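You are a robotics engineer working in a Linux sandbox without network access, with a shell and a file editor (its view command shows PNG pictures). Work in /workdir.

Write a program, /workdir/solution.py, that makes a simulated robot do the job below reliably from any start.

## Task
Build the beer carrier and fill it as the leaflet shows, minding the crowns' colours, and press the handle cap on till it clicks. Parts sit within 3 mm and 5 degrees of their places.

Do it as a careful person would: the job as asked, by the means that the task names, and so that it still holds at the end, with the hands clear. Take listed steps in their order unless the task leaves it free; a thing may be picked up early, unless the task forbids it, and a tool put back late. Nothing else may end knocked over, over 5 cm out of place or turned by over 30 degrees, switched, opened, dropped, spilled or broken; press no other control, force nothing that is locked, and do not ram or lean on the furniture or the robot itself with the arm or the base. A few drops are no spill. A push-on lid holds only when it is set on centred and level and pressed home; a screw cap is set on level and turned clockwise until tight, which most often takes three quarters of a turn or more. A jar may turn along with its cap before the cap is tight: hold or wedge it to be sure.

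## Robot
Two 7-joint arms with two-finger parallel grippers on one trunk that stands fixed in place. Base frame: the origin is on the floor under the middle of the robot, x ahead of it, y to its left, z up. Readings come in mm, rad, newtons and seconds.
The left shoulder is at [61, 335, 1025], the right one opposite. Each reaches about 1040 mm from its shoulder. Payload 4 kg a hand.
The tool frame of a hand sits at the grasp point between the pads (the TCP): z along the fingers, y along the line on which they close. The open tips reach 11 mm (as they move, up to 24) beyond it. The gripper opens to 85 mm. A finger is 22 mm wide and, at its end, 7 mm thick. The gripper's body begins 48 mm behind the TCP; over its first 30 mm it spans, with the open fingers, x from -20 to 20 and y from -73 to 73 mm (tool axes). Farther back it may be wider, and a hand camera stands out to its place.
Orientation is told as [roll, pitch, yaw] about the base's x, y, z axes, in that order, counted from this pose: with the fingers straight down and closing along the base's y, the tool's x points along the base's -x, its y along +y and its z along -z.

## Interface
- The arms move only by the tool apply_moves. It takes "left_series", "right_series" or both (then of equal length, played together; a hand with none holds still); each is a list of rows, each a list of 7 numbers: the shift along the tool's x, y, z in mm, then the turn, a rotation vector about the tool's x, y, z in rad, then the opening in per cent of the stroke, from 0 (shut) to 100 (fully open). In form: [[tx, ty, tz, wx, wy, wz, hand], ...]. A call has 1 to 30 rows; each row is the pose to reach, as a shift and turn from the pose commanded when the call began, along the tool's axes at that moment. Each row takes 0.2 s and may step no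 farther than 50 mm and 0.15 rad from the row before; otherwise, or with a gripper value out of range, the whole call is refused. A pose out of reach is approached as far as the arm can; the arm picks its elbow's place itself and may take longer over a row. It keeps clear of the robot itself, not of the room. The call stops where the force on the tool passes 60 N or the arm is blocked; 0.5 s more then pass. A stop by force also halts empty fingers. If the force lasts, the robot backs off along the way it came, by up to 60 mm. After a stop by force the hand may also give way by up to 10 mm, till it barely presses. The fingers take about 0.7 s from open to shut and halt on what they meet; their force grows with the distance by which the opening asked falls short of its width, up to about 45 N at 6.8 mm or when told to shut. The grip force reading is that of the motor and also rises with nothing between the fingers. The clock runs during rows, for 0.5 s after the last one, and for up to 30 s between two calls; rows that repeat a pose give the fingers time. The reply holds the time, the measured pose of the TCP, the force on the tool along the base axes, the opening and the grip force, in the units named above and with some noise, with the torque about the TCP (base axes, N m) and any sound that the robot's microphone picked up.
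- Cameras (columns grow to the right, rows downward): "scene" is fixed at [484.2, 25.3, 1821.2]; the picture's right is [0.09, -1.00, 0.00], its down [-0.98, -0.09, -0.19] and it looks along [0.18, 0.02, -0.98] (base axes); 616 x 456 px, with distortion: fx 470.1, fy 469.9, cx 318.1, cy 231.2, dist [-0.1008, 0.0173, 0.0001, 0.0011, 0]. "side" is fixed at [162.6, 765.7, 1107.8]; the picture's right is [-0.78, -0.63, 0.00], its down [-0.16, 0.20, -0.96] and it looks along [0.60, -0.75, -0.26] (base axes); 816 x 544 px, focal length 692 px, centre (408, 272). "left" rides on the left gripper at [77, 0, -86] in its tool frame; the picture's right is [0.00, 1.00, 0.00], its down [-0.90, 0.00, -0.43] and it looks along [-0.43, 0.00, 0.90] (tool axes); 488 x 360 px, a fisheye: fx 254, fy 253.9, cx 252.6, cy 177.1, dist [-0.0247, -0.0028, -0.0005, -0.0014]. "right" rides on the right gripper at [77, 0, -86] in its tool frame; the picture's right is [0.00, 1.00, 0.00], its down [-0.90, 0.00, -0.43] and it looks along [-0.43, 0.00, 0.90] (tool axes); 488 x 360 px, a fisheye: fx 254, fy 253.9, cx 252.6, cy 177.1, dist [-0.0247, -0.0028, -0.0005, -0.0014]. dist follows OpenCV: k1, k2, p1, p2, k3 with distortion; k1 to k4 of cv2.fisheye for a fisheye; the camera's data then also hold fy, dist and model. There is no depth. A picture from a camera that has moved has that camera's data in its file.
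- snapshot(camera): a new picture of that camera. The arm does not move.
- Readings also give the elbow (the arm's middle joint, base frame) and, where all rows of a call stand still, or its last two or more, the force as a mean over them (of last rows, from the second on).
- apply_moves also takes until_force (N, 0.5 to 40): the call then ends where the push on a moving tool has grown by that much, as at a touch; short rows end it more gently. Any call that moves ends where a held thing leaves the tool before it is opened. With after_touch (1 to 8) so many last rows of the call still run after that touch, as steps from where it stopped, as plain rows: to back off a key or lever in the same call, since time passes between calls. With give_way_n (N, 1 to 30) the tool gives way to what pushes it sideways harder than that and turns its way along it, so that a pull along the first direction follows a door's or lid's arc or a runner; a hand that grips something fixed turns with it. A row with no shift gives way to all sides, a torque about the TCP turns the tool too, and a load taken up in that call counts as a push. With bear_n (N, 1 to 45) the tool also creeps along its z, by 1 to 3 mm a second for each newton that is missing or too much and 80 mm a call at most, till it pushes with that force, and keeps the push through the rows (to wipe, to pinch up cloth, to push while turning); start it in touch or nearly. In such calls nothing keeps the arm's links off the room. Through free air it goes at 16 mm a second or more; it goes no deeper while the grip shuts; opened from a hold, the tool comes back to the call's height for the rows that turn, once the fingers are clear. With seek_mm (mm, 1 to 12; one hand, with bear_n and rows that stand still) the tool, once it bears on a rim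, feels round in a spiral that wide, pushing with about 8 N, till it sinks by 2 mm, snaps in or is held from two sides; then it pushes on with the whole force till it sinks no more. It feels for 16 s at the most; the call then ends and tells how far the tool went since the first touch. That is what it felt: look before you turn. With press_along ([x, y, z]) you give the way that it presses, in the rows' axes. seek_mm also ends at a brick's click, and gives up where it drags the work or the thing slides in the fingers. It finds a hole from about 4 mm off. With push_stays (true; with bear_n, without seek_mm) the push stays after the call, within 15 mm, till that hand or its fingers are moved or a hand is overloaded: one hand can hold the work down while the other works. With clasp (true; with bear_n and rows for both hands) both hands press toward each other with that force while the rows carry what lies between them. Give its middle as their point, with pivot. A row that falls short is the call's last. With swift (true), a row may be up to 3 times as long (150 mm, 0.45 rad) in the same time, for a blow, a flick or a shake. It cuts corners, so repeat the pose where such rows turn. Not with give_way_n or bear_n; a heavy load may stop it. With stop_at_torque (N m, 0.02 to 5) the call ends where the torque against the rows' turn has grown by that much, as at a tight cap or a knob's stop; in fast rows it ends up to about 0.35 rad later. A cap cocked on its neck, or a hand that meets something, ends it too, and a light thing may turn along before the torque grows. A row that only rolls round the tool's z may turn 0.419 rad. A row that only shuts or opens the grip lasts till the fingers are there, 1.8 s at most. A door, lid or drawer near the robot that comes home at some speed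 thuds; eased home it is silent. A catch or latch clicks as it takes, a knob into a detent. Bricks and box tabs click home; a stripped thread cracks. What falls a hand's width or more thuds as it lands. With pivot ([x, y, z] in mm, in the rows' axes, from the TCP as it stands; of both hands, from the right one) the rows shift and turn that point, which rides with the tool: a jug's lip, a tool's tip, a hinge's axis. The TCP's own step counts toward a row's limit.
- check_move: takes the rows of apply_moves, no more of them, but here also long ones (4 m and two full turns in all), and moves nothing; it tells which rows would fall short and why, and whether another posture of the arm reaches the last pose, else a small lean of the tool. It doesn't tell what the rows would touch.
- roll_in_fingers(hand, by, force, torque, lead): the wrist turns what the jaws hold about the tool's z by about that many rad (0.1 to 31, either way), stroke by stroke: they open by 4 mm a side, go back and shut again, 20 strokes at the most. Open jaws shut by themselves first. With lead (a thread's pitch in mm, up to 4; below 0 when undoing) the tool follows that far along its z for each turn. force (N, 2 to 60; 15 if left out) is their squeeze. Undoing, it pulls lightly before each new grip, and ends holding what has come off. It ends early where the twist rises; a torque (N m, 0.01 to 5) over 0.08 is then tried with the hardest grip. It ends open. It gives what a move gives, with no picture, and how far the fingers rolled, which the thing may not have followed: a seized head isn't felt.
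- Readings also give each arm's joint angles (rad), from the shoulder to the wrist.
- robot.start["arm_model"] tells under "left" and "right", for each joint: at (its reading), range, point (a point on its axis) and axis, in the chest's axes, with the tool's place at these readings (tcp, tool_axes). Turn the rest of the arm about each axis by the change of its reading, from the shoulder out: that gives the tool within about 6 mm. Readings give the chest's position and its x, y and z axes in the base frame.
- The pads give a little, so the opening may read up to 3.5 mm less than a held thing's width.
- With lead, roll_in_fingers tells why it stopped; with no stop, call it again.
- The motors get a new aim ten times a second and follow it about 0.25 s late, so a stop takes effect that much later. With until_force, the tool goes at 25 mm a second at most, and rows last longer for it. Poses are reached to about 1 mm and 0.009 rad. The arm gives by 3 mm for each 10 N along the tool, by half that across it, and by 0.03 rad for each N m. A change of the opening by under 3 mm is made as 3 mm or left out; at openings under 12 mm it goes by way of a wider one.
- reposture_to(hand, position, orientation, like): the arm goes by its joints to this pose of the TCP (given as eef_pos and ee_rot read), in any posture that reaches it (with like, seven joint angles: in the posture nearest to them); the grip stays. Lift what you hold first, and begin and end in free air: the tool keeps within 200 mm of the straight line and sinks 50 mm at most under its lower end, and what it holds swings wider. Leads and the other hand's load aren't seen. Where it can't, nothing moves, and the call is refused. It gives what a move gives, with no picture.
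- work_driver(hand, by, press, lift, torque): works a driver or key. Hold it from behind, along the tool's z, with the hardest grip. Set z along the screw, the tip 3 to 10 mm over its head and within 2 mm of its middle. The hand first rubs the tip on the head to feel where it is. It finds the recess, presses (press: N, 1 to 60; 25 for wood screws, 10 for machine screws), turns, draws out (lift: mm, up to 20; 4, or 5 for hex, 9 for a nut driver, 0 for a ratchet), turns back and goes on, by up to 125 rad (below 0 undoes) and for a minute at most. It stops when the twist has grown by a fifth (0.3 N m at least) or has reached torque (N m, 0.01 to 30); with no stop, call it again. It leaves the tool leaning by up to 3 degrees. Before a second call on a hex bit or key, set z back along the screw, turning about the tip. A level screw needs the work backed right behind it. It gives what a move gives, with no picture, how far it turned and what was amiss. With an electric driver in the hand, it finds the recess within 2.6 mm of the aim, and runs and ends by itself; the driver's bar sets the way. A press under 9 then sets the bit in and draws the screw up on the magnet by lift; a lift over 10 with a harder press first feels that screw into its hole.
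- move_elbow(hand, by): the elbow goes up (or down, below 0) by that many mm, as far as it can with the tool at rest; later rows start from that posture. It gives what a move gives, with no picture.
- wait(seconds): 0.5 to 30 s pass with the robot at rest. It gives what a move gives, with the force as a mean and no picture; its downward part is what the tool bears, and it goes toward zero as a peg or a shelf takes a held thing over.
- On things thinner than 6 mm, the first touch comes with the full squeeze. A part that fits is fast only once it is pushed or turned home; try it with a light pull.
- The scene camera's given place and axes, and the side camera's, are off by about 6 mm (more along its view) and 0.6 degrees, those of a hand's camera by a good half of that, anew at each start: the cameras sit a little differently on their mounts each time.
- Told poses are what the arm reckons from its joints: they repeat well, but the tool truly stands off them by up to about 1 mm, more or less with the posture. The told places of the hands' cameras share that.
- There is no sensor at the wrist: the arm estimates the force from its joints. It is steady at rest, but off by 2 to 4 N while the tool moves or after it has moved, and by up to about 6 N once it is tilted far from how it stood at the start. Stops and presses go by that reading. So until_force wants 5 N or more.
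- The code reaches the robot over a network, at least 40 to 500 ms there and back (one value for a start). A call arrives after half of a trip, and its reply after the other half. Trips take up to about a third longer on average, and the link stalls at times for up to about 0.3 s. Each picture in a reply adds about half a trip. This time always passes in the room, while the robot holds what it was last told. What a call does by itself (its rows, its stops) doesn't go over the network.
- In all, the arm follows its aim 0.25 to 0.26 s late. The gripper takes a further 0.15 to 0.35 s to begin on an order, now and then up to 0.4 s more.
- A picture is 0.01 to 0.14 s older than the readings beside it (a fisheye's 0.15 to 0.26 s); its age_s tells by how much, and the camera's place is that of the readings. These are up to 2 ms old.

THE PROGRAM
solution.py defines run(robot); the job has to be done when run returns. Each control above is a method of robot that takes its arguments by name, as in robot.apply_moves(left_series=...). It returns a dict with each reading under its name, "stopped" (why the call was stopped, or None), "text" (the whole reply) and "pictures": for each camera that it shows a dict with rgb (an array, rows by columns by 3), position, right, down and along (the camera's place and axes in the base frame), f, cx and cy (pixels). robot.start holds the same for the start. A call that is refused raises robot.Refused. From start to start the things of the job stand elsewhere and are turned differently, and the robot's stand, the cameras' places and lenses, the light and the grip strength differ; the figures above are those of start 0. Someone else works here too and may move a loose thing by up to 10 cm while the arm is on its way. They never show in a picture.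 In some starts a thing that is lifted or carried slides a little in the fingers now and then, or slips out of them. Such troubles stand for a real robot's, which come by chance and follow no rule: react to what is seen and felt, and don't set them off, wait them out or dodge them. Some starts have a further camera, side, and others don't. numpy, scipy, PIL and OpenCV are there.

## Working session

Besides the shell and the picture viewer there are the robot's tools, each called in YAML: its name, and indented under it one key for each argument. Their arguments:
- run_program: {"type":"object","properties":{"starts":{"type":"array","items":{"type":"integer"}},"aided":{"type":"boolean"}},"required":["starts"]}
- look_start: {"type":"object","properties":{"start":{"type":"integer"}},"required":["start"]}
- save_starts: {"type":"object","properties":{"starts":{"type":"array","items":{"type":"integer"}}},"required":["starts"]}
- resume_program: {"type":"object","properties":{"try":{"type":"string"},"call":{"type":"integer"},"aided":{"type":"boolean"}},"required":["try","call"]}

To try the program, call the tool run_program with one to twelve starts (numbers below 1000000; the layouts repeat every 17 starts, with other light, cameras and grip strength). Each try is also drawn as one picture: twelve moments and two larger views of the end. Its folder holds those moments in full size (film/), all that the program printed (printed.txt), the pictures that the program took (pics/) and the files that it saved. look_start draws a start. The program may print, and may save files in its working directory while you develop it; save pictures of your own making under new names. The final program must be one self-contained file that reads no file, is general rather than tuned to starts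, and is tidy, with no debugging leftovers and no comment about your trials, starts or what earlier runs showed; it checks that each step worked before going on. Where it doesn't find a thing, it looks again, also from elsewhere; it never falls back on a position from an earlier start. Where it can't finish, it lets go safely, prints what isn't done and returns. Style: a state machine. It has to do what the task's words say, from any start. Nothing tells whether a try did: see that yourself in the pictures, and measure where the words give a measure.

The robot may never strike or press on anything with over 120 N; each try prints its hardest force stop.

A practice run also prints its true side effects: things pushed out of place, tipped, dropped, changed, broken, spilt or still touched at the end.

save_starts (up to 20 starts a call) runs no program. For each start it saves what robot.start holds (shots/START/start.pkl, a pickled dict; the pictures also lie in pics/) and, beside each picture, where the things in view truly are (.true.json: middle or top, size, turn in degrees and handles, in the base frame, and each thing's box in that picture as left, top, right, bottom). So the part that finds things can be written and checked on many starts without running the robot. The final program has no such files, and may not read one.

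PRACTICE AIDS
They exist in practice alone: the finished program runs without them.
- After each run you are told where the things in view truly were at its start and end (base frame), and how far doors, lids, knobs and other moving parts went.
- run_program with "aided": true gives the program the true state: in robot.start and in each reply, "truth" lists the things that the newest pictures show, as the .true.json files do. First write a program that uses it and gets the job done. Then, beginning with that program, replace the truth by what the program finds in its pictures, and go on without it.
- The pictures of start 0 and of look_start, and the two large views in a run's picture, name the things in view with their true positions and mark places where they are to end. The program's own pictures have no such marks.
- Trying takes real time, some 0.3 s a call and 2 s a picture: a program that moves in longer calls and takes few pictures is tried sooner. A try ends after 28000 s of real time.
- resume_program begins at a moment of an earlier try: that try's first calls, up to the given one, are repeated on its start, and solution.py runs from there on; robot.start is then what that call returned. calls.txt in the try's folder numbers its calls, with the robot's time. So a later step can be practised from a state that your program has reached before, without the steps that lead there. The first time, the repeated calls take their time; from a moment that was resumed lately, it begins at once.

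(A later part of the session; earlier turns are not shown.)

```bash
cd /workdir/dev; cat p9_job.py
```

```text
# ----------------------------------------------------------------------------
# The job as a state machine
# ----------------------------------------------------------------------------

MOST_TRIES, MOST_STATES = 8, 500
LEEWAY, BOTTLE_LEEWAY = 3.2, 8.0
FEELERS = ((0, 0), (3.5, 0), (-3.5, 0), (0, 3.5), (0, -3.5), (4, 4), (-4, 4), (4, -4), (-4, -4))


class State(enum.Enum):
    """Each state is carried out by the job's method of that name, which returns the next state."""

    SURVEY = "survey"
    SET_FLOOR = "set_floor"
    CALIBRATE = "calibrate"
    READ_CROWNS = "read_crowns"
    CHOOSE = "choose"
    FETCH = "fetch"
    MEASURE = "measure"
    CARRY = "carry"
    ALIGN = "align"
    SLIDE_ON = "slide_on"
    LOWER = "lower"
    THREAD = "thread"
    PRESS_CAP = "press_cap"
    PUSH_CAP = "push_cap"
    RELEASE = "release"
    CHECK = "check"
    REGRIP = "regrip"
    BACK_OUT = "back_out"
    SEARCH = "search"
    RETRIEVE = "retrieve"
    FINISH = "finish"
    INSPECT = "inspect"
    GIVE_UP = "give_up"
    END = "end"


INSERTING = (State.ALIGN, State.SLIDE_ON, State.LOWER, State.THREAD)
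CLOSING_UP = (State.PRESS_CAP, State.PUSH_CAP, State.FINISH, State.INSPECT)


class Job:
    def __init__(self, robot):
        self.rig = Rig(robot)
        self.scene = Scene(self.rig)
        self.steps = leaflet_steps()
        self.state, self.tries = State.SURVEY, 0
        self.crowns_read = False
        self.plan = None
        self.pressing = None  # the arm that holds the floor down
        self.lost = None  # the floor, rack or mat that is being searched for
        self.origin = None  # where the part in hand was taken from
        self.felt = self.proofs = None  # where the part was let go, and the views of it so far

    def run(self):
        for _ in range(MOST_STATES):
            self.advance()
            if self.state is State.END:
                return
        self.give_up()

    def advance(self):
        try:
            self.state = getattr(self, self.state.value)()
        except (Trouble, self.rig.robot.Refused, np.linalg.LinAlgError) as trouble:
            self.state = self.note(trouble, self.remedy(trouble))

    def note(self, remark, following):
        print(f"{self.state.value}: {remark}")
        self.tries += 1
        return following if self.tries < MOST_TRIES else State.GIVE_UP

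    def remedy(self, trouble):
        """The state that deals with a trouble."""
        thing = trouble.thing if isinstance(trouble, Lost) else None
        if isinstance(trouble, Slipped) and thing is self.part and self.state in INSERTING + (State.PRESS_CAP,):
            return State.RELEASE
        if self.state in CLOSING_UP:
            return State.GIVE_UP
        if thing in self.scene.bases:
            self.lost = thing
            return State.SEARCH
        if isinstance(trouble, Slipped) and self.state is State.FETCH and thing is self.part and not thing.astray:
            thing.set_down(self.origin)
        elif thing and thing not in (arm.held for arm in self.rig.arms):
            thing.write_off()
            self.proofs, self.tries = None, 0
        elif self.state in INSERTING:
            return State.BACK_OUT
        elif self.state in (State.SURVEY, State.SET_FLOOR, State.SEARCH, State.MEASURE):
            return self.state
        return self.resume()

    def resume(self):
        """The state with which the job goes on."""
        if not self.scene.calibrated:
            return State.CALIBRATE
        if not self.crowns_read:
            return State.READ_CROWNS
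        if self.scene.missing:
            return State.RETRIEVE
        return State.CHOOSE if self.proofs is None else State.CHECK

    # -- getting about --

    def bring(self, arm, ways, gap=None, spare=(), margin=2.0):
        """Take the arm to the beginning of the best way, the other arm making room if need be."""
        best = next(arm.options(ways, gap, spare, margin), None)
        if best is None:
            raise NoWay(f"the {arm.name} arm can't get there")
        try:
            arm.travel([ways[best[1]]], gap, spare, margin, thorough=False)
            return best[1]
        except NoWay:
            if not self.busy(arm.other) and arm.other.held not in spare:
                self.park(arm.other)
            return arm.travel(ways, gap, spare, margin)

    def busy(self, arm):
        """Whether the arm holds a part in its seat."""
        return any(step.part is arm.held is not None and not step.aside for step in self.steps)

    def park(self, arm):
        self.stop_pressing(arm)
        slants = [arm.tool] if arm.held else [hand_pose((0, 0, 0), *slant) for slant in ((0, 20), (90, 0), (-90, 0), (180, -10))]
        arm.travel([(cost, [pose((x, arm.side * y, 1100), slant[:3, :3])])
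                    for cost, x, y in ((0, 370, 430), (1, 470, 470), (1, 560, 500)) for slant in slants], margin=12)

    def viewpoints(self, target, distance, azimuth, tilt):
        return [(abs(aside) / 25 + abs(slant) / 25 + further / 100,
                 [looking(target, distance + further, azimuth + aside, min(tilt + slant, 85))])
                for aside in (0, -15, 15, -30, 30) for slant in (0, -15, 15) for further in (0, 50, 110)]

    def look(self, arm, target, distance, azimuth, tilt):
        self.stop_pressing(arm)
        self.bring(arm, self.viewpoints(target, distance, azimuth, tilt), margin=12)
        return self.rig.view(arm)

    def press_floor(self, arm):
        """Hold the floor down with the shut fingertips."""
        floor, toward = self.scene.floor, 15 * np.sign(self.step.seat[1, 3])
        self.stop_pressing(arm)
        arm.open_to(0)
        touches = [(abs(tilt - 55) / 30 + abs(azimuth - toward) / 60,
                    floor.pose @ hand_pose((-10, 0, FLOOR_TOP + tip_reach(90 - tilt)), azimuth, tilt))
                   for tilt in (55, 65, 45) for azimuth in (0, 15, -15, 35, -35)]
        ways = [(cost, [shift(z=25) @ touch, shift(z=3) @ touch]) for cost, touch in touches]
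        above = ways[arm.travel(ways, spare=[floor])][1][0]
        self.pressing = arm
        arm.line(shift(z=-19) @ above, until_force=15)
        arm.line(shift(z=-33) @ above, step=2)
        if arm.tool[2, 3] < above[2, 3] - 29:
            raise Lost(floor)

    def stop_pressing(self, arm):
        if self.pressing is arm:
            self.pressing = None
            arm.line(shift(z=30) @ arm.aim)

    # -- finding the kit --

    def overview(self, arm):
        """A picture from well above everything, from another place at each try."""
        self.stop_pressing(arm)
        again = self.tries % 3
        place = (480 - 25 * again, arm.side * (190 + 45 * again), 1045 + 25 * again)
        self.bring(arm, [(0, [hand_pose(place, -8 * again * arm.side, 42)])], margin=10)
        return self.rig.view(arm)

    def survey(self):
        scene = self.scene
        left, right = [self.overview(arm) for arm in self.rig.arms]
        for view in (left, right):
            view.mount.read_fingers(view)
            view.pose = view.mounted
        for base, views, yaws, corners in (
                (scene.rack, [left], range(-16, 17, 4), ((580, 220), (840, 460))),
                (scene.mat, [right], range(-16, 17, 4), ((580, -400), (840, -160))),
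                (scene.floor, [left, right], range(-45, 46, 5), ((560, -100), (820, 160)))):
            if not any(scene.find(view, base, [upright((0, 0, TABLE_Z), yaw) for yaw in yaws], corners) for view in views):
                raise Trouble(f"the {base.name} is not in sight")
        scene.settle([left], [scene.rack])
        scene.settle([right], [scene.mat])
        scene.calibrate([left, right], scene.rack.family + scene.mat.family)
        self.rig.things = scene.obstacles
        return State.SET_FLOOR

    def search(self):
        """Look for the floor, the rack or the mat, which somebody has moved."""
        scene, base = self.scene, self.lost
        middle = base.pose[:2, 3]
        stances = [upright((0, 0, TABLE_Z), heading(base.pose) + yaw) for yaw in range(-45, 46, 5)]
        if not any(scene.find(self.overview(arm), base, stances, (middle - 125, middle + 125)) for arm in self.free_arms(middle[1])):
            raise Trouble(f"the {base.name} is not in sight")
        self.proofs = self.proofs and []
        astray = offset(self.bench(), scene.floor.pose)
        if not scene.floor.riders and (np.linalg.norm(astray[:2]) > 6 or abs(astray[5]) > 0.06):
            return State.SET_FLOOR
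        return self.resume()

    def retrieve(self):
        """Look from three sides for a part that is missing: where it was last, and at later tries to the sides of that."""
        scene, part = self.scene, self.scene.missing[0]
        y = np.clip(apply(part.last_seen, part.solid.centre)[1] + (0, 0, 0, 280, -280, 0, 540, -540)[self.tries], -400, 460)
        arm, views, self.rig.things = self.free_arms(y)[0], [], scene.obstacles
        if not self.busy(arm.other):
            self.park(arm.other)
        arm.open_to(85)
        for azimuth, tilt in ((0, 15), (55, 50), (-55, 50)):
            with contextlib.suppress(NoWay):
                views.append(self.look(arm, (695, y, TABLE_Z + 30), 330, azimuth + 20 * (self.tries % 3 - 1), tilt))
        for base in scene.bases:
            with contextlib.suppress(Lost):
                scene.follow(views, base)
        if len(views) < 2 or not scene.retrieve(views, part, ((TABLE_FRONT, y - 190), (885, y + 190))):
            raise Trouble(f"the {part.name} is not in sight")
        self.tries, self.rig.things = 0, scene.obstacles
        return self.resume()

    def free_arms(self, y):
        """The arms that hold nothing, the one nearer to a place first."""
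        return sorted((arm for arm in self.rig.arms if arm.held is None), key=lambda arm: -arm.side * (y - 20))

    def bench(self):
        """Where both arms reach the carrier best: between rack and mat, level with their near parts."""
        left, right = apply(self.scene.rack.pose, (-100, -135, 0)), apply(self.scene.mat.pose, (-104, 135, 0))
        return shift(right[0], (left[1] + right[1]) / 2 - 5, TABLE_Z)

    def set_floor(self):
        floor, bench = self.scene.floor, self.bench()
        ways = [(grip.cost, [floor.pose @ end @ grip.tool @ shift(z=-55), floor.pose @ end @ grip.tool, bench @ end @ grip.tool,
                             bench @ end @ grip.tool @ shift(z=-55)]) for end in HALF_TURNS for grip in FLOORS.grips]
        for arm in self.rig.arms:
            if arm.held is not None:
                self.park(arm)
        choices = [(cost, index, arm) for arm in self.free_arms(0) for cost, index, _ in first(arm.options(ways, 50, [floor], 3.0))]
        if not choices:
            raise NoWay("no tenon of the floor can be gripped")
        _, index, arm = min(choices, key=lambda choice: choice[0])
        grip = inverse(floor.pose) @ ways[index][1][1]
        arm.open_to(50)
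        self.bring(arm, [ways[index]], spare=[floor])
        self.scene.follow([self.rig.view(arm)], floor)
        self.close_on(arm, floor.pose @ grip, 30)
        arm.line(bench @ grip, step=8, until_force=25)
        floor.put(level(arm.tool @ inverse(grip), bench))
        arm.open_to(50)
        arm.line(arm.aim @ shift(z=-55))
        self.scene.follow([self.rig.view(arm)], floor)
        return self.resume()

    def calibrate(self):
        scene, views = self.scene, []
        middle = apply(scene.floor.pose, (20, 0, FLOOR_TOP))
        for arm, tray in ((self.rig.right, scene.mat), (self.rig.left, scene.rack)):
            arm.open_to(85)
            for target, distance, azimuth, tilt in (
                    (middle, 230, 90 * arm.side, -25), (middle, 250, 50 * arm.side, 35), (middle, 220, 0, 72),
                    (middle, 240, -60 * arm.side, 50), ((middle + 2 * tray.pose[:3, 3]) / 3 + (30, 0, 30), 400, 0, 45)):
                views.append(self.look(arm, target, distance, azimuth, tilt))
                arm.mount.read_fingers(views[-1])
                before = scene.floor.pose
                scene.follow(views[-1:], scene.floor)
                if len(views) > 1 and np.linalg.norm((scene.floor.pose - before)[:3, 3]) > 12:
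                    raise Lost(scene.floor)
                for view in views[:-1]:
                    view.pose = scene.floor.pose @ inverse(before) @ view.pose
                scene.calibrate(views, [scene.floor])
        scene.adopt(views)
        self.tries = 0
        return State.READ_CROWNS

    def read_crowns(self):
        scene, views = self.scene, []
        bottles = [part for part in scene.parts if part.kind is BOTTLES]
        for azimuth, tilt in ((-30, 35), (0, 50), (30, 35), (-70, 20)):
            views.append(self.look(self.rig.right, apply(scene.mat.pose, (64, 0, 170)), 260, azimuth, tilt))
            scene.follow(views[-1:], scene.mat)
            for bottle in bottles:
                bottle.colour = scene.crown_colour(views, bottle)
            if collections.Counter(bottle.colour for bottle in bottles) == {"yellow": 2, "black": 2, "red": 2}:
                self.crowns_read = True
                return State.CHOOSE
        raise Trouble("the crowns' colours are not clear")

    # -- one part after the other --

    @property
    def arm(self):
        return self.plan.arm

    @property
    def part(self):
        return self.plan.part

    @property
    def step(self):
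        return self.plan.step

    def hemmed_in(self, part):
        """Whether the right hand can't take the part with the grip that puts it in."""
        grip = part.kind.grips[0]
        return not any(self.rig.right.options(part.ways(grip), grip.width + part.kind.slack, [part], 2.5))

    def choose(self):
        step = next((step for step in self.steps if step.part is None), None)
        if step is None:
            return State.FINISH
        used, held = [each.part for each in self.steps], [arm.held for arm in self.rig.arms]
        parts = [step.source.part] if step.source else [
            part for part in self.scene.parts if part.kind is step.kind and part.colour == step.colour and part not in used]
        parts = [part for part in parts if part in held] or [part for part in parts if part.astray] or parts
        if step.aside:
            parts = [part for part in parts if self.hemmed_in(part)] or parts
        offered = self.plan and isinstance(self.step, Offer)
        self.plan = Planner.best(self.scene, step, parts)
        if offered and isinstance(self.step, Offer) and self.arm.held is self.part:
            return self.note(f"the {self.part.name} has yet to change hands", State.CARRY)
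        return State.CARRY if self.arm.held is self.part else State.FETCH

    def close_on(self, arm, grasp, width):
        """Go in round a thing and shut the fingers on it."""
        if not arm.line(grasp @ shift(z=-40), grasp, step=6, until_force=12):
            arm.line(arm.aim @ shift(z=-40))
            raise Trouble("the fingers met something on their way in")
< truncated lines 327-343 >
...art, self.plan.grip
        handed = arm.other.held is part
        self.stop_pressing(arm)
        arm.open_to(grip.width + part.kind.slack)
        part.relabel(part.kind.symmetries[self.bring(arm, part.ways(grip, handed), None, [part], self.plan.margin - 0.5)])
        if handed:
            part.rest_on(part.anchor, part.seat, HELD_OUT, part.pivot)
        view = self.rig.view(arm)
        self.scene.confirm(view, part, wary=not self.tries)
        self.origin = part.pose
        try:
            self.take(view.mounted @ inverse(view.pose) @ part.pose @ grip.tool)
        except Trouble as trouble:
            raise Lost(part, "can't be gripped") if self.tries else trouble
        if handed:
            self.open_up(arm.other, part)
            part.astray = False
        elif not arm.line(shift(z=part.lift(grip)) @ arm.aim, step=8, until_force=30):
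            raise Trouble(f"the {part.name} does not come up")
        return State.MEASURE if part.astray else State.CARRY

    def measure(self):
        """See how a part that lay astray has come to sit in the hand, before planning on."""
        self.post_helper(self.close_up())
        self.watch(self.part)
        return State.CHOOSE

    def carry(self):
        ways = self.step.ways(self.scene.floor, self.part.seat)
        index = self.bring(self.arm, ways, margin=self.plan.margin - 1 - min(self.tries, 2))
        self.part.relabel(inverse(self.step.symmetries[index]))
        return State.CHOOSE if isinstance(self.step, Offer) else State.ALIGN

    def hand_at(self, place):
        """The hand's pose that puts its part at a place in the floor's frame."""
        return self.scene.floor.pose @ place @ inverse(self.part.seat)

    def close_up(self):
        """A vantage on the part alone."""
        return apply(inverse(self.scene.floor.pose), self.part.centre), 170 + np.linalg.norm(self.part.solid.half), 45, 60

    def post_helper(self, vantage=None):
        """Bring the other hand, if it is free, to where it sees the part and its seat; to another side at each try."""
        helper, floor = self.arm.other, self.scene.floor
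        if helper.held is None:
            self.stop_pressing(helper)
            helper.open_to(85)
            point, distance, azimuth, tilt = vantage or self.step.vantage or self.close_up()
            azimuth = azimuth * self.arm.side + heading(floor.pose) + (0, -20, 20)[self.tries % 3]
            with contextlib.suppress(NoWay):
                helper.travel(self.viewpoints(apply(floor.pose, point), distance, azimuth, tilt), margin=15)

    def views(self):
        return [self.rig.view(arm) for arm in (self.arm, self.arm.other)]

    def watch(self, *bases):
        """Bring the held part, and what else is given, up to date from both hands' pictures.

        If the part's own hand does not see the carrier, the other hand also looks from above."""
        views, floor = self.views(), self.scene.floor
        if floor in bases and self.arm.other.held is None and agreement(views[:1], floor.family, self.scene.things)[1] < 40:
            self.post_helper((*self.step.vantage[:3], 25))
            views.append(self.rig.view(self.arm.other))
        self.part.hints = self.part.slips()
        self.scene.follow(views, *bases, trust=0.5 if self.tries or self.part.astray else 1.0)

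    def in_sight(self):
        return [self.part] if self.step.aside else [self.scene.floor, self.part]

    def approach(self, place):
        goal = self.hand_at(place)
        if not np.allclose(goal, self.arm.aim, atol=0.002) and not self.arm.line(goal, step=5, until_force=10):
            raise Trouble(f"the {self.part.name} met something on its way")

    def align(self):
        looks = (0,) * bool(self.tries or self.part.astray) + self.step.looks
        for index, place in enumerate(self.step.way[:-1]):
            if index:
                self.approach(place)
            if index in looks:
                if index == looks[0]:
                    self.post_helper()
                elif self.step.kind is PANELS:
                    with contextlib.suppress(NoWay):
                        self.press_floor(self.arm.other)
                self.watch(*self.in_sight())
                self.approach(place)
        if self.step.aside:
            return State.LOWER
        return {"end panel": State.SLIDE_ON, "handle": State.THREAD, "cap": State.PRESS_CAP}.get(self.part.name, State.LOWER)

    def short_of_seat(self):
        return apply(inverse(self.scene.floor.pose), self.part.pose[:3, 3]) - self.step.seat[:3, 3]

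    def touch_down(self, place, step):
        """Lower the part to a place, and further if it has not met anything by then; tells how high it stays."""
        for depth in (3.5, 8, 14, 22):
            went = self.arm.line(self.hand_at(shift(z=-depth) @ place), step=step, until_force=10)
            height = self.short_of_seat()[2]
            if not went or height > 1.5 - depth:
                return height
        raise Trouble(f"the {self.part.name} meets nothing to stand on")

    def slide_on(self):
        arm, seat = self.arm, self.step.seat
        outward = np.sign(seat[1, 3])
        height = self.touch_down(shift(y=42 * outward) @ seat, 1.2)
        self.part.put(shift(z=-height) @ self.part.pose)
        if abs(height) > 2.5:
            raise Trouble("the end panel does not meet the table where it should")
        arm.line(self.hand_at(shift(0, 41 * outward, 0.2) @ seat))
        arm.line(self.hand_at(shift(0, -8 * outward, 0.2) @ seat), step=2.5, until_force=10)
        if self.short_of_seat()[1] * outward > 0:
            raise Trouble("the end panel does not slide home")
        arm.line(self.hand_at(shift(0, -1.5 * outward, 0.2) @ seat), step=2)
        return State.RELEASE

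    def lower(self):
        if self.touch_down(self.step.seat, 2.5) > (30 if self.step.aside else self.step.kind.engaged):
            raise Trouble(f"the {self.part.name} does not go down into its seat")
        if self.step.aside:
            self.arm.line(shift(z=(self.arm.tool - self.arm.aim)[2, 3]) @ self.arm.aim)
        return State.RELEASE

    def thread(self):
        """Push the handle through the first hole, swing it round that till it aims at the second, and push on."""
        handle = self.part
        self.feel_through(228, 42, lambda y, z: shift(0, y, z))
        self.post_helper(((0, -80, HANDLE_Z), *self.step.vantage[1:]))
        self.watch(*self.in_sight())
        hole = apply(inverse(handle.pose) @ self.scene.floor.pose, (0, PANEL_Y, HANDLE_Z))
        handle.put(handle.pose @ shift(0, *hole[1:]))
        self.feel_through(26, 0, lambda y, z: shift(x=25) @ nudge((0, 0, 0, 0, -z / 204, y / 204)) @ shift(x=-25))
        self.step.part, self.tries = handle, 0
        return State.CHOOSE

    def feel_through(self, start, end, error):
        """Push the handle in from so far out to so far out; where its tip meets the panel, try a little to each side."""
        arm, handle, hold = self.arm, self.part, self.part.seat
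        before, after = (shift(y=out) @ self.step.seat for out in (start, end))
        for y, z in FEELERS:
            handle.put(arm.tool @ hold @ error(y, z))
            arm.line(self.hand_at(before), self.hand_at(after), step=4, until_force=9)
            if self.short_of_seat()[1] < end + 2.5:
                return
            arm.line(self.hand_at(before), step=8)
        handle.put(arm.tool @ hold)
        raise Trouble("the handle does not go through")

    def squeeze(self, home, overtravel):
        """Press towards the handle bit by bit, up to a little beyond the hand's home, till the cap snaps; tells whether it did.

        The hand on the knob makes up for its own give, and so keeps the handle still."""
        arm, backer, snaps = self.arm, self.arm.other, self.rig.snaps
        inward, held_at = self.scene.floor.pose[:3, 1], backer.tool[:3, 3]
        arm.line(shift(*-3 * inward) @ home, step=1.5, until_force=8)
        for _ in range(30):
            if self.rig.snaps > snaps or abs(arm.force @ inward) > 50 or (arm.tool - home)[:3, 3] @ inward > overtravel:
                break
            give = (backer.tool[:3, 3] - held_at) @ inward
            self.rig.together({arm: shift(*2.5 * inward) @ arm.aim, backer: shift(*-(give + 0.8) * inward) @ backer.aim})
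        self.rig.together({each: shift(*((each.tool - each.aim)[:3, 3] @ inward) * inward) @ each.aim for each in self.rig.arms})
        return self.rig.snaps > snaps

    def press_cap(self):
        if self.squeeze(self.hand_at(self.step.seat), 5.5):
            return State.RELEASE
        return self.note("the cap has not clicked", State.PUSH_CAP)

    def push_cap(self):
        """The grip was too weak for the cap: push it home with the shut fingertips."""
        arm, cap = self.arm, self.part
        self.release()
        arm.open_to(0)
        ways = self.step.ways(self.scene.floor, inverse(hand_pose((0, 0, cap.solid.box[1, 2] + 11 + linkage(0)[0]), 0, 0)))
        *_, home, away = ways[self.bring(arm, ways, spare=[cap], margin=0)][1]
        snapped = self.squeeze(home, 6.0)
        arm.line(away, step=8)
        if not snapped:
            raise Trouble("the cap does not click")
        return State.CHECK

    def open_up(self, arm, part):
        arm.held = None
        arm.open_to(arm.width + part.kind.slack)
        arm.line(arm.aim @ shift(z=-45), step=8)

    def let_go(self, arm, part, seat):
        """Open the hand and draw it back; the part is taken to be at a seat in the floor's frame."""
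        part.rest_on(self.scene.floor, seat, FITTED).put(self.scene.floor.pose @ seat)
        self.open_up(arm, part)

    def release(self):
        self.felt, self.proofs = self.part.pose, []
        self.let_go(self.arm, self.part, self.step.seat)
        return State.CHECK

    def check(self):
        """Measure the part by itself against the carrier; before it counts as amiss, look from a second place."""
        scene, part, step = self.scene, self.part, self.step
        if self.proofs:
            self.post_helper()
        self.proofs += self.views()
        seat = scene.floor.pose @ step.seat
        if step.aside:
            part.set_down(seat)
        else:
            part.rest_on(None, seat, part.kind.play).put(seat)
        part.hints = [self.felt]
        try:
            scene.follow(self.proofs, *self.in_sight())
        except Lost:
            part.rest_on(None if step.aside else scene.floor, step.seat, FITTED).put(self.felt)
            if len(self.proofs) > 4:
                raise
            return self.note(f"the {step.name} does not show in its place", State.CHECK)
        short = step.shortfall(inverse(scene.floor.pose) @ part.pose)
        if short > (BOTTLE_LEEWAY if part.kind is BOTTLES else LEEWAY):
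            following = State.REGRIP if len(self.proofs) > 2 else State.CHECK
            return self.note(f"the {step.name} is {short:.1f} mm short of its seat", following)
        if step.aside:
            part.set_down(level(part.pose, seat))
        elif part.kind is HANDLES:
            return State.REGRIP
        else:
            part.rest_on(scene.floor, step.seat, STANDING if part.kind is BOTTLES else FITTED)
        part.astray = step.aside and seat[2, 2] < 0.5
        step.part, self.proofs, self.tries = part, None, 0
        return State.CHOOSE

    def regrip(self):
        """Take hold of the part again where it is, by a usual grip, to put it in anew."""
        arm, part, self.proofs = self.arm, self.part, []
        width = part.kind.grips[0].width
        grips = [grip._replace(tool=symmetry @ grip.tool)
                 for grip in part.kind.grips for symmetry in part.kind.symmetries if grip.width == width]
        out = [part.pose] + [self.scene.floor.pose @ place for place in self.step.way[-2::-1]]
        ways = [(grip.cost, [part.pose @ grip.tool @ shift(z=-45)] + [place @ grip.tool for place in out]) for grip in grips]
        arm.open_to(width + part.kind.slack)
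        self.plan = self.plan._replace(grip=grips[self.bring(arm, ways, spare=[part], margin=-3)], margin=-1)
        self.take(part.pose @ self.plan.grip.tool)
        self.proofs = None
        return State.BACK_OUT

    def back_out(self):
        """Take the part back along its way, to try again."""
        way = [self.hand_at(place) for place in self.step.way]
        gaps = [min(np.linalg.norm((t - self.arm.aim)[:3, 3]) for t in [a] + stations([a, b], 1.0)) for a, b in zip(way, way[1:])]
        self.arm.line(*way[int(np.argmin(gaps))::-1], step=5, until_force=25)
        return State.CARRY

    def finish(self):
        """Let go of the handle, with its knob against the end panel."""
        for arm, step in itertools.product(self.rig.arms, self.steps):
            if arm.held is step.part and not step.aside:
                arm.line(self.scene.floor.pose @ step.seat @ inverse(step.part.seat), step=1.0, until_force=10)
                self.let_go(arm, step.part, step.seat)
        return State.INSPECT

    def inspect(self):
        """Look the carrier over from both sides, and take the hands away."""
        scene = self.scene
        for arm in self.rig.arms:
            arm.open_to(85)
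        views = [self.look(arm, apply(scene.floor.pose, (0, 40 * arm.side, 140)), 330, -28 * arm.side, 62) for arm in self.rig.arms]
        scene.follow(views, scene.floor)
        for step in self.steps:
            share, count = agreement(views, [step.part], scene.things)
            if count > 20 and share < 0.35 and not step.aside:
                print(f"The {step.name} does not show in its place.")
        for arm in self.rig.arms:
            self.park(arm)
        return State.END

    def give_up(self):
        """Set down what the hands hold, take them clear and tell what is not done."""
        for arm, action in itertools.product(self.rig.arms, (self.put_back, self.put_down, self.park)):
            with contextlib.suppress(Trouble, self.rig.robot.Refused):
                action(arm)
        print("Not done:", ", ".join(step.name for step in self.steps if step.part is None and not step.aside) or "the last look")
        return State.END

    def put_back(self, arm):
        """Bring a held part back over the place that it was taken from."""
        if (part := arm.held) and not self.busy(arm):
            grasps = [self.origin @ symmetry @ inverse(part.seat) for symmetry in part.kind.symmetries]
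            self.bring(arm, [(0, [shift(z=part.kind.lift + 20) @ grasp, grasp]) for grasp in grasps], margin=-3)

    def put_down(self, arm):
        """Lower a held part till it rests on something, and let go of it."""
        if part := arm.held:
            if not self.busy(arm):
                arm.line(shift(z=TABLE_Z - part.centre[2]) @ arm.aim, step=4, until_force=8)
            self.let_go(arm, part, inverse(self.scene.floor.pose) @ part.pose)


def run(robot):
    Job(robot).run()
```

```bash
cd /workdir/dev; sed -n 322,346p p9_job.py; cat p6_kit.py
```

```text
    def close_on(self, arm, grasp, width):
        """Go in round a thing and shut the fingers on it."""
        if not arm.line(grasp @ shift(z=-40), grasp, step=6, until_force=12):
            arm.line(arm.aim @ shift(z=-40))
            raise Trouble("the fingers met something on their way in")
        gap = arm.gap
        arm.open_to(0)
        if abs(arm.gap - width) > 3.5 + width / 30:
            arm.open_to(gap)
            arm.line(arm.aim @ shift(z=-40))
            raise Trouble("the fingers did not shut on what they should")

    def take(self, grasp):
        arm, part, grip = self.arm, self.part, self.plan.grip
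        self.close_on(arm, grasp, grip.width)
        slide = offset(arm.tool, grasp) * (1, 0, 1, 0, 1, 0)
        part.rest_on(arm.hand, nudge(slide) @ inverse(grip.tool), ROD_IN_HAND if part.kind is HANDLES else IN_HAND, grip.tool)
        part.pose, arm.held, arm.width = part.expected, part, arm.gap

    def fetch(self):
        """Take the part from where it lies, or from the other hand."""
        arm, part, grip = self.arm, self.part, self.plan.grip
        handed = arm.other.held is part
        self.stop_pressing(arm)
        arm.open_to(grip.width + part.kind.slack)
# ----------------------------------------------------------------------------
# How the parts are handled, and the leaflet's steps
# ----------------------------------------------------------------------------

# Of each kind: its usual grips, grips for when it lies anyhow (pinches), how much wider the fingers open (slack),
# how far it is lifted off its tray, how it can be out of its seat (play), and from how far above that seat it can
# only go home (engaged).
Kind = collections.namedtuple("Kind", "name solid symmetries grips pinches slack lift play engaged")
Grip = collections.namedtuple("Grip", "cost tool width")

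HALF_TURNS = [np.eye(4), turn("z", 180)]
SPINS = [turn("z", degrees) for degrees in range(0, 360, 20)]
ROLLS = [turn("x", degrees) for degrees in range(0, 360, 12)]
CLOSING = {"x": turn("z", 90), "y": np.eye(4), "z": turn("x", 90)}

IN_HOLDER = (1.5, 0.4, 0.3, 0.005, 0.002, 0.004)
STANDING = (3.0, 3.0, 0.3, 0.002, 0.002, 0.05)
IN_HAND = (1.5, 0.25, 1.5, 0.005, 0.025, 0.005)
ROD_IN_HAND = (1.5, 0.4, 1.5, 0.005, 0.025, 0.02)
HELD_OUT = (3.0, 3.0, 3.0, 0.01, 0.025, 0.01)
FITTED = (0.35, 0.35, 0.25, 0.004, 0.002, 0.003)
TUMBLED = (8, 8, 8, 0.08, 0.08, 0.08)
OUT_OF_SIGHT = shift(z=-3000)


def tip_reach(tilt):
    """How far the fingertips' leading corner lies ahead of the TCP, measured level."""
    return 22 * math.sin(math.radians(tilt)) + 11 * math.cos(math.radians(tilt))


def top_grips(places, height, tilts, best, width):
    return [Grip(abs(tilt - best) / 30 + 0.2 * i, hand_pose((x, 0, height), 0, tilt), width)
            for i, x in enumerate(places) for tilt in tilts]


def peg_grips():
    """Beside a panel a peg is held by its narrow sides, leaning away; elsewhere its faces will do."""
    leaning = [Grip((tilt - 4) / 30, hand_pose((0, tip_reach(tilt) - 2.5, 46.5), 90, -tilt), 22) for tilt in (28, 34, 40)]
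    return leaning + top_grips((0,), 49, (0, 15, 30, 45), 30, 12)


def pinch_grips(solid, *spots):
    """Grips from all round. A spot is a point, the axis of closing, the width and how far the tips may reach beyond."""
    grips = []
    for (point, axis, width, depths), side, lean in itertools.product(spots, (0, 90, 180, 270), range(-45, 46, 15)):
        length, slant = 11 + linkage(width)[0], math.radians(lean)
        ahead, corner = length * math.sin(slant) - 0.15 * lean, length * math.cos(slant) + 11 * abs(math.sin(slant))
        for depth in depths:
            tool = shift(*point) @ CLOSING[axis] @ turn("y", side) @ shift(-ahead, 0, depth - corner) @ turn("y", lean)
            balls = placed(gripper_balls(round(width + 7)), [tool @ shift(z=-back) for back in (0, 25)])
            if (solid.distance(balls[:, :3]) > balls[:, 3]).all():
                grips += [Grip(1.5 + (1 + abs(lean) / 10) / depth, tool @ flip, width) for flip in HALF_TURNS]
    return grips


def board_kind(name, solid, grips):
    end = solid.half[0]
    pinches = pinch_grips(solid, ((end - 22, 0, 30), "z", 60, (1.6, 9)), ((10, 0, 30), "z", 60, (1.6, 9)),
                          ((end - 12, 0, 30), "y", 6, (10,)), ((end - 42, 0, 49), "y", 6, (9,)), ((end - 42, 0, 11), "y", 6, (9,)))
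    return Kind(name, solid, HALF_TURNS, grips, pinches, 16, 75, (0.7, 0.5, 3, 0.01, 0.02, 0.004), 25)


FLOORS = Kind("floor", FLOOR, HALF_TURNS, [
    Grip(abs(tilt) / 40, hand_pose((x, 117 + 0.2 * abs(tilt), 31), azimuth, tilt), 30) for x in (TENON_X, -TENON_X)
    for azimuth, tilt in ((-90, 5), (-90, 20), (-90, 35), (90, -10), (90, -30))], [], 20, 0, LOOSE, 0)
PANELS = Kind("end panel", PANEL, HALF_TURNS, top_grips((0,), 232, (12, 20, 28, 36), 20, 9),
              pinch_grips(PANEL, ((0, 0, 190), "x", 69, (3.1, 9)), ((0, 0, 228), "y", 9, (16,)), ((72, 0, 50), "y", 9, (14,))),
              13, 45, (0.5, 3, 0.5, 0.02, 0.003, 0.015), 0)
RAILS = board_kind("side rail", RAIL, top_grips((0, -12), 54, (5, 15, 25), 15, 6))
CROSS_DIVIDERS = board_kind("cross divider", CROSS_DIVIDER, top_grips((-30, -36), 56, (15, 18, 21, 25, 35), 25, 6))
LONG_DIVIDERS = board_kind("long divider", LONG_DIVIDER, top_grips((0, -9), 54, (0, 10, 18), 10, 6))
PEGS = Kind("peg", PEG, HALF_TURNS, peg_grips(),
            pinch_grips(PEG, ((0, 0, 37), "x", 22, (4.6,)), ((0, 0, 37), "y", 12, (7,)), ((0, 0, 23.5), "z", 47, (4.6,)),
                        ((0, 0, 7), "x", 12, (4.6,)), ((0, 0, 15), "y", 12, (3,))),
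            11, 60, (0.6, 0.6, 3, 0.015, 0.015, 0.015), 13)
BOTTLES = Kind("bottle", BOTTLE, SPINS, top_grips((0,), 167, (0, 12, 24, 36), 12, 28),
               pinch_grips(BOTTLE, ((0, 0, 80), "x", 55, (13,))), 22, 35, (2, 2, 2, 0.005, 0.005, 0.001), 30)
HANDLES = Kind("handle", HANDLE, ROLLS,
               [Grip(cost, hand_pose((x, 0, 9), 0, tilt), 30)
                for cost, x, tilt in ((0.3, -14.6, 0), (0, -17.7, 10), (0.3, -20.9, 20), (1.5, -17.5, -9))],
               pinch_grips(HANDLE, ((85, 0, 0), "y", 18, (8,))), 14, 45, (3, 0.5, 0.5, 0.001, 0.003, 0.003), 0)
CAPS = Kind("cap", CAP, SPINS, top_grips((0,), 27, (0, 12), 0, 30), pinch_grips(CAP, ((0, 0, 12), "x", 30, (9,))),
            16, 45, (0.7, 0.7, 3, 0.015, 0.015, 0.001), 0)
FLAT_KINDS = (PANELS, RAILS, CROSS_DIVIDERS, LONG_DIVIDERS)


class Part(Thing):
    """A thing that the hands move; it is astray once it has been dropped or knocked over."""

    def __init__(self, kind, anchor=None, seat=np.eye(4), play=LOOSE, astray=False):
        super().__init__(kind.name, kind.solid)
        self.kind, self.astray, self.last_seen = kind, astray, None
        self.colour, self.redness = None, math.nan
        self.pose = self.rest_on(anchor, seat, play).expected

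    @property
    def grips(self):
        return self.kind.grips + (self.kind.pinches if self.astray else [])

    def lowest(self, place):
        return apply(place, self.solid.skin[:, :3])[:, 2].min()

    def lift(self, grip):
        """A part astray is lifted so high that it is free even if it swings down."""
        return 60 + 1.7 * np.linalg.norm(grip.tool[:3, 3] - self.solid.centre) if self.astray else self.kind.lift

    def ways(self, grip, handed=False):
        """The hand's ways to the part and up with it, one for each symmetry; the fingers grow longer as they shut."""
        growth = linkage(grip.width)[0] - linkage(grip.width + self.kind.slack)[0]
        grasps, lift = [self.pose @ symmetry @ grip.tool for symmetry in self.kind.symmetries], 0 if handed else self.lift(grip)
        return [(0, [grasp @ shift(z=-50), grasp @ shift(z=growth), shift(z=lift) @ grasp]) for grasp in grasps]

    def relabel(self, symmetry):
        """Describe the same body by axes that are turned by one of its symmetries."""
        self.pose, self.seat, self.pivot = self.pose @ symmetry, self.seat @ symmetry, inverse(symmetry) @ self.pivot

    def set_down(self, place, play=STANDING):
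        """Expect the part by itself at a place, with a play that holds along the base frame's axes."""
        self.rest_on(None, place, play, pose(self.solid.centre, place[:3, :3].T)).put(place)

    def write_off(self):
        """Count the part as missing."""
        self.last_seen, self.astray = self.pose, True
        self.set_down(OUT_OF_SIGHT)

    def slips(self):
        """Poses into which the held part may have slid down, or swung round the pads under its weight."""
        pads = self.anchor.pose @ shift(z=8)
        lever = self.centre - pads[:3, 3]
        hang = math.degrees(math.atan2(np.cross(UP, lever) @ pads[:3, 1], -lever[2]))
        swings = np.sign(hang) * np.arange(0, abs(hang) + 0.1, 7) if np.linalg.norm(lever) > 25 else [0]
        return [shift(z=-drop) @ pads @ turn("y", swing) @ inverse(pads) @ self.pose
                for drop in (0, 7, 14, 21, 28) for swing in swings]


class Step:
    """One part's way into its seat, as poses in the floor's frame.

    At some of them (looks) its hold is measured, with the other hand at a vantage: a point, a distance, an azimuth
    and a tilt. A step without a vantage only sets the part aside, for a later step that may have it as its source."""

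    def __init__(self, name, kind, hands, seat, *leads, vantage=None, looks=(1,), colour=None, source=None):
        self.name, self.kind, self.hands, self.colour, self.source = name, kind, hands, colour, source
        self.way, self.symmetries = [lead @ seat for lead in leads] + [seat], kind.symmetries
        self.vantage, self.looks, self.aside = vantage, looks if vantage else (), not vantage
        self.part = None

    @property
    def seat(self):
        return self.way[-1]

    def ways(self, floor, hold):
        """The hand's ways to the seat and back out, one for each symmetry of the part."""
        ways = [[floor.pose @ place @ symmetry @ inverse(hold) for place in self.way] for symmetry in self.symmetries]
        return [(0, poses + [poses[-1] @ shift(z=-45)]) for poses in ways]

    def shortfall(self, place):
        """How far the foot of a part at this place has yet to go along the last stretch of the way."""
        foot = self.kind.solid.box * (1, 0, 0) * (self.kind is not PANELS)
        return ((apply(place, foot) - apply(self.seat, foot)) @ unit((self.way[-2] - self.seat)[:3, 3])).max()


class Offer(Step):
    """The part is held out for the other hand to take."""

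    def __init__(self, step, place):
        super().__init__(f"{step.name}, held out", step.kind, BOTH, place)
        self.symmetries = step.symmetries[:1]


LEFT, RIGHT, BOTH = ("left",), ("right",), ("left", "right")


def leaflet_steps():
    """The leaflet's steps; before them two pegs go to the left, where the panels will not be in their way."""
    ends, sides = (("right", -1), ("left", 1)), (("far", 1), ("near", -1))
    crowns = {"far": ("yellow", "black", "red"), "near": ("red", "black", "yellow")}
    into_slots, from_the_front = (shift(z=95), shift(z=68)), ((0, 0, 100), 240, 15, 75)
    ready = {(side, "left"): Step(f"peg for the {side} left hole", PEGS, BOTH, spot, shift(z=35))
             for side, spot in (("far", shift(148, 120)), ("near", upright((165, 15, 0), 15)))}
    steps = list(ready.values())
    steps += [Step(f"{end} end panel", PANELS, LEFT, shift(0, y * PANEL_Y), *(shift(0, 42 * y, z) for z in (42, 14, 1)),
                   vantage=((0, y * PANEL_Y, 100), 290, 35, 70), looks=(0, 1)) for end, y in ends]
    steps += [Step(f"{side} {end} peg", PEGS, (end,), shift(x * TENON_X, y * PEG_Y, 5),
                   shift(0, 12 * y, 52), shift(0, 4 * y, 27), shift(z=23),
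                   vantage=((x * TENON_X, y * PEG_Y, 30), 190, -28, 75), source=ready.get((side, end)))
              for end, y in ends for side, x in sides]
    steps += [Step(f"{side} side rail", RAILS, LEFT, upright((x * RAIL_X, 0, BOARD_Z), 90), *into_slots, vantage=from_the_front)
              for side, x in sides]
    steps += [Step(f"{end} cross divider", CROSS_DIVIDERS, LEFT, shift(0, y * CROSS_Y, BOARD_Z), *into_slots,
                   vantage=((0, y * CROSS_Y, 110), 240, 42, 70)) for end, y in ends]
    steps += [Step("long divider", LONG_DIVIDERS, LEFT, upright((0, 0, BOARD_Z), 90),
                   *(shift(x, 0, z) @ turn("z", yaw) for x, z, yaw in ((-75, 98, 20), (-75, 72, 20), (0, 70, 20), (0, 68, 0))),
                   vantage=from_the_front, looks=(1, 2))]
    steps += [Step(f"{colour} bottle of the {side} row", BOTTLES, RIGHT, shift(x * RAIL_X / 2, y, FLOOR_TOP),
                   shift(x=-110 - x * RAIL_X / 2, y=-0.15 * y, z=98), shift(z=86),
                   vantage=((x * RAIL_X / 2, y / 2, 140), 290, 30, 80), looks=(0, 1), colour=colour)
              for side, x in sides for colour, y in zip(crowns[side], (65.9, 0, -65.9))]
    steps += [Step("handle", HANDLES, LEFT, upright((0, PANEL_Y + 4.6, HANDLE_Z), -90), shift(y=243),
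                   vantage=((0, 90, HANDLE_Z), 190, 20, 70), looks=(0,))]
    steps += [Step("handle cap", CAPS, RIGHT, shift(0, -PANEL_Y - 7.3, HANDLE_Z) @ turn("x", 90), shift(y=-30),
                   vantage=from_the_front, looks=(0,))]
    return steps
```

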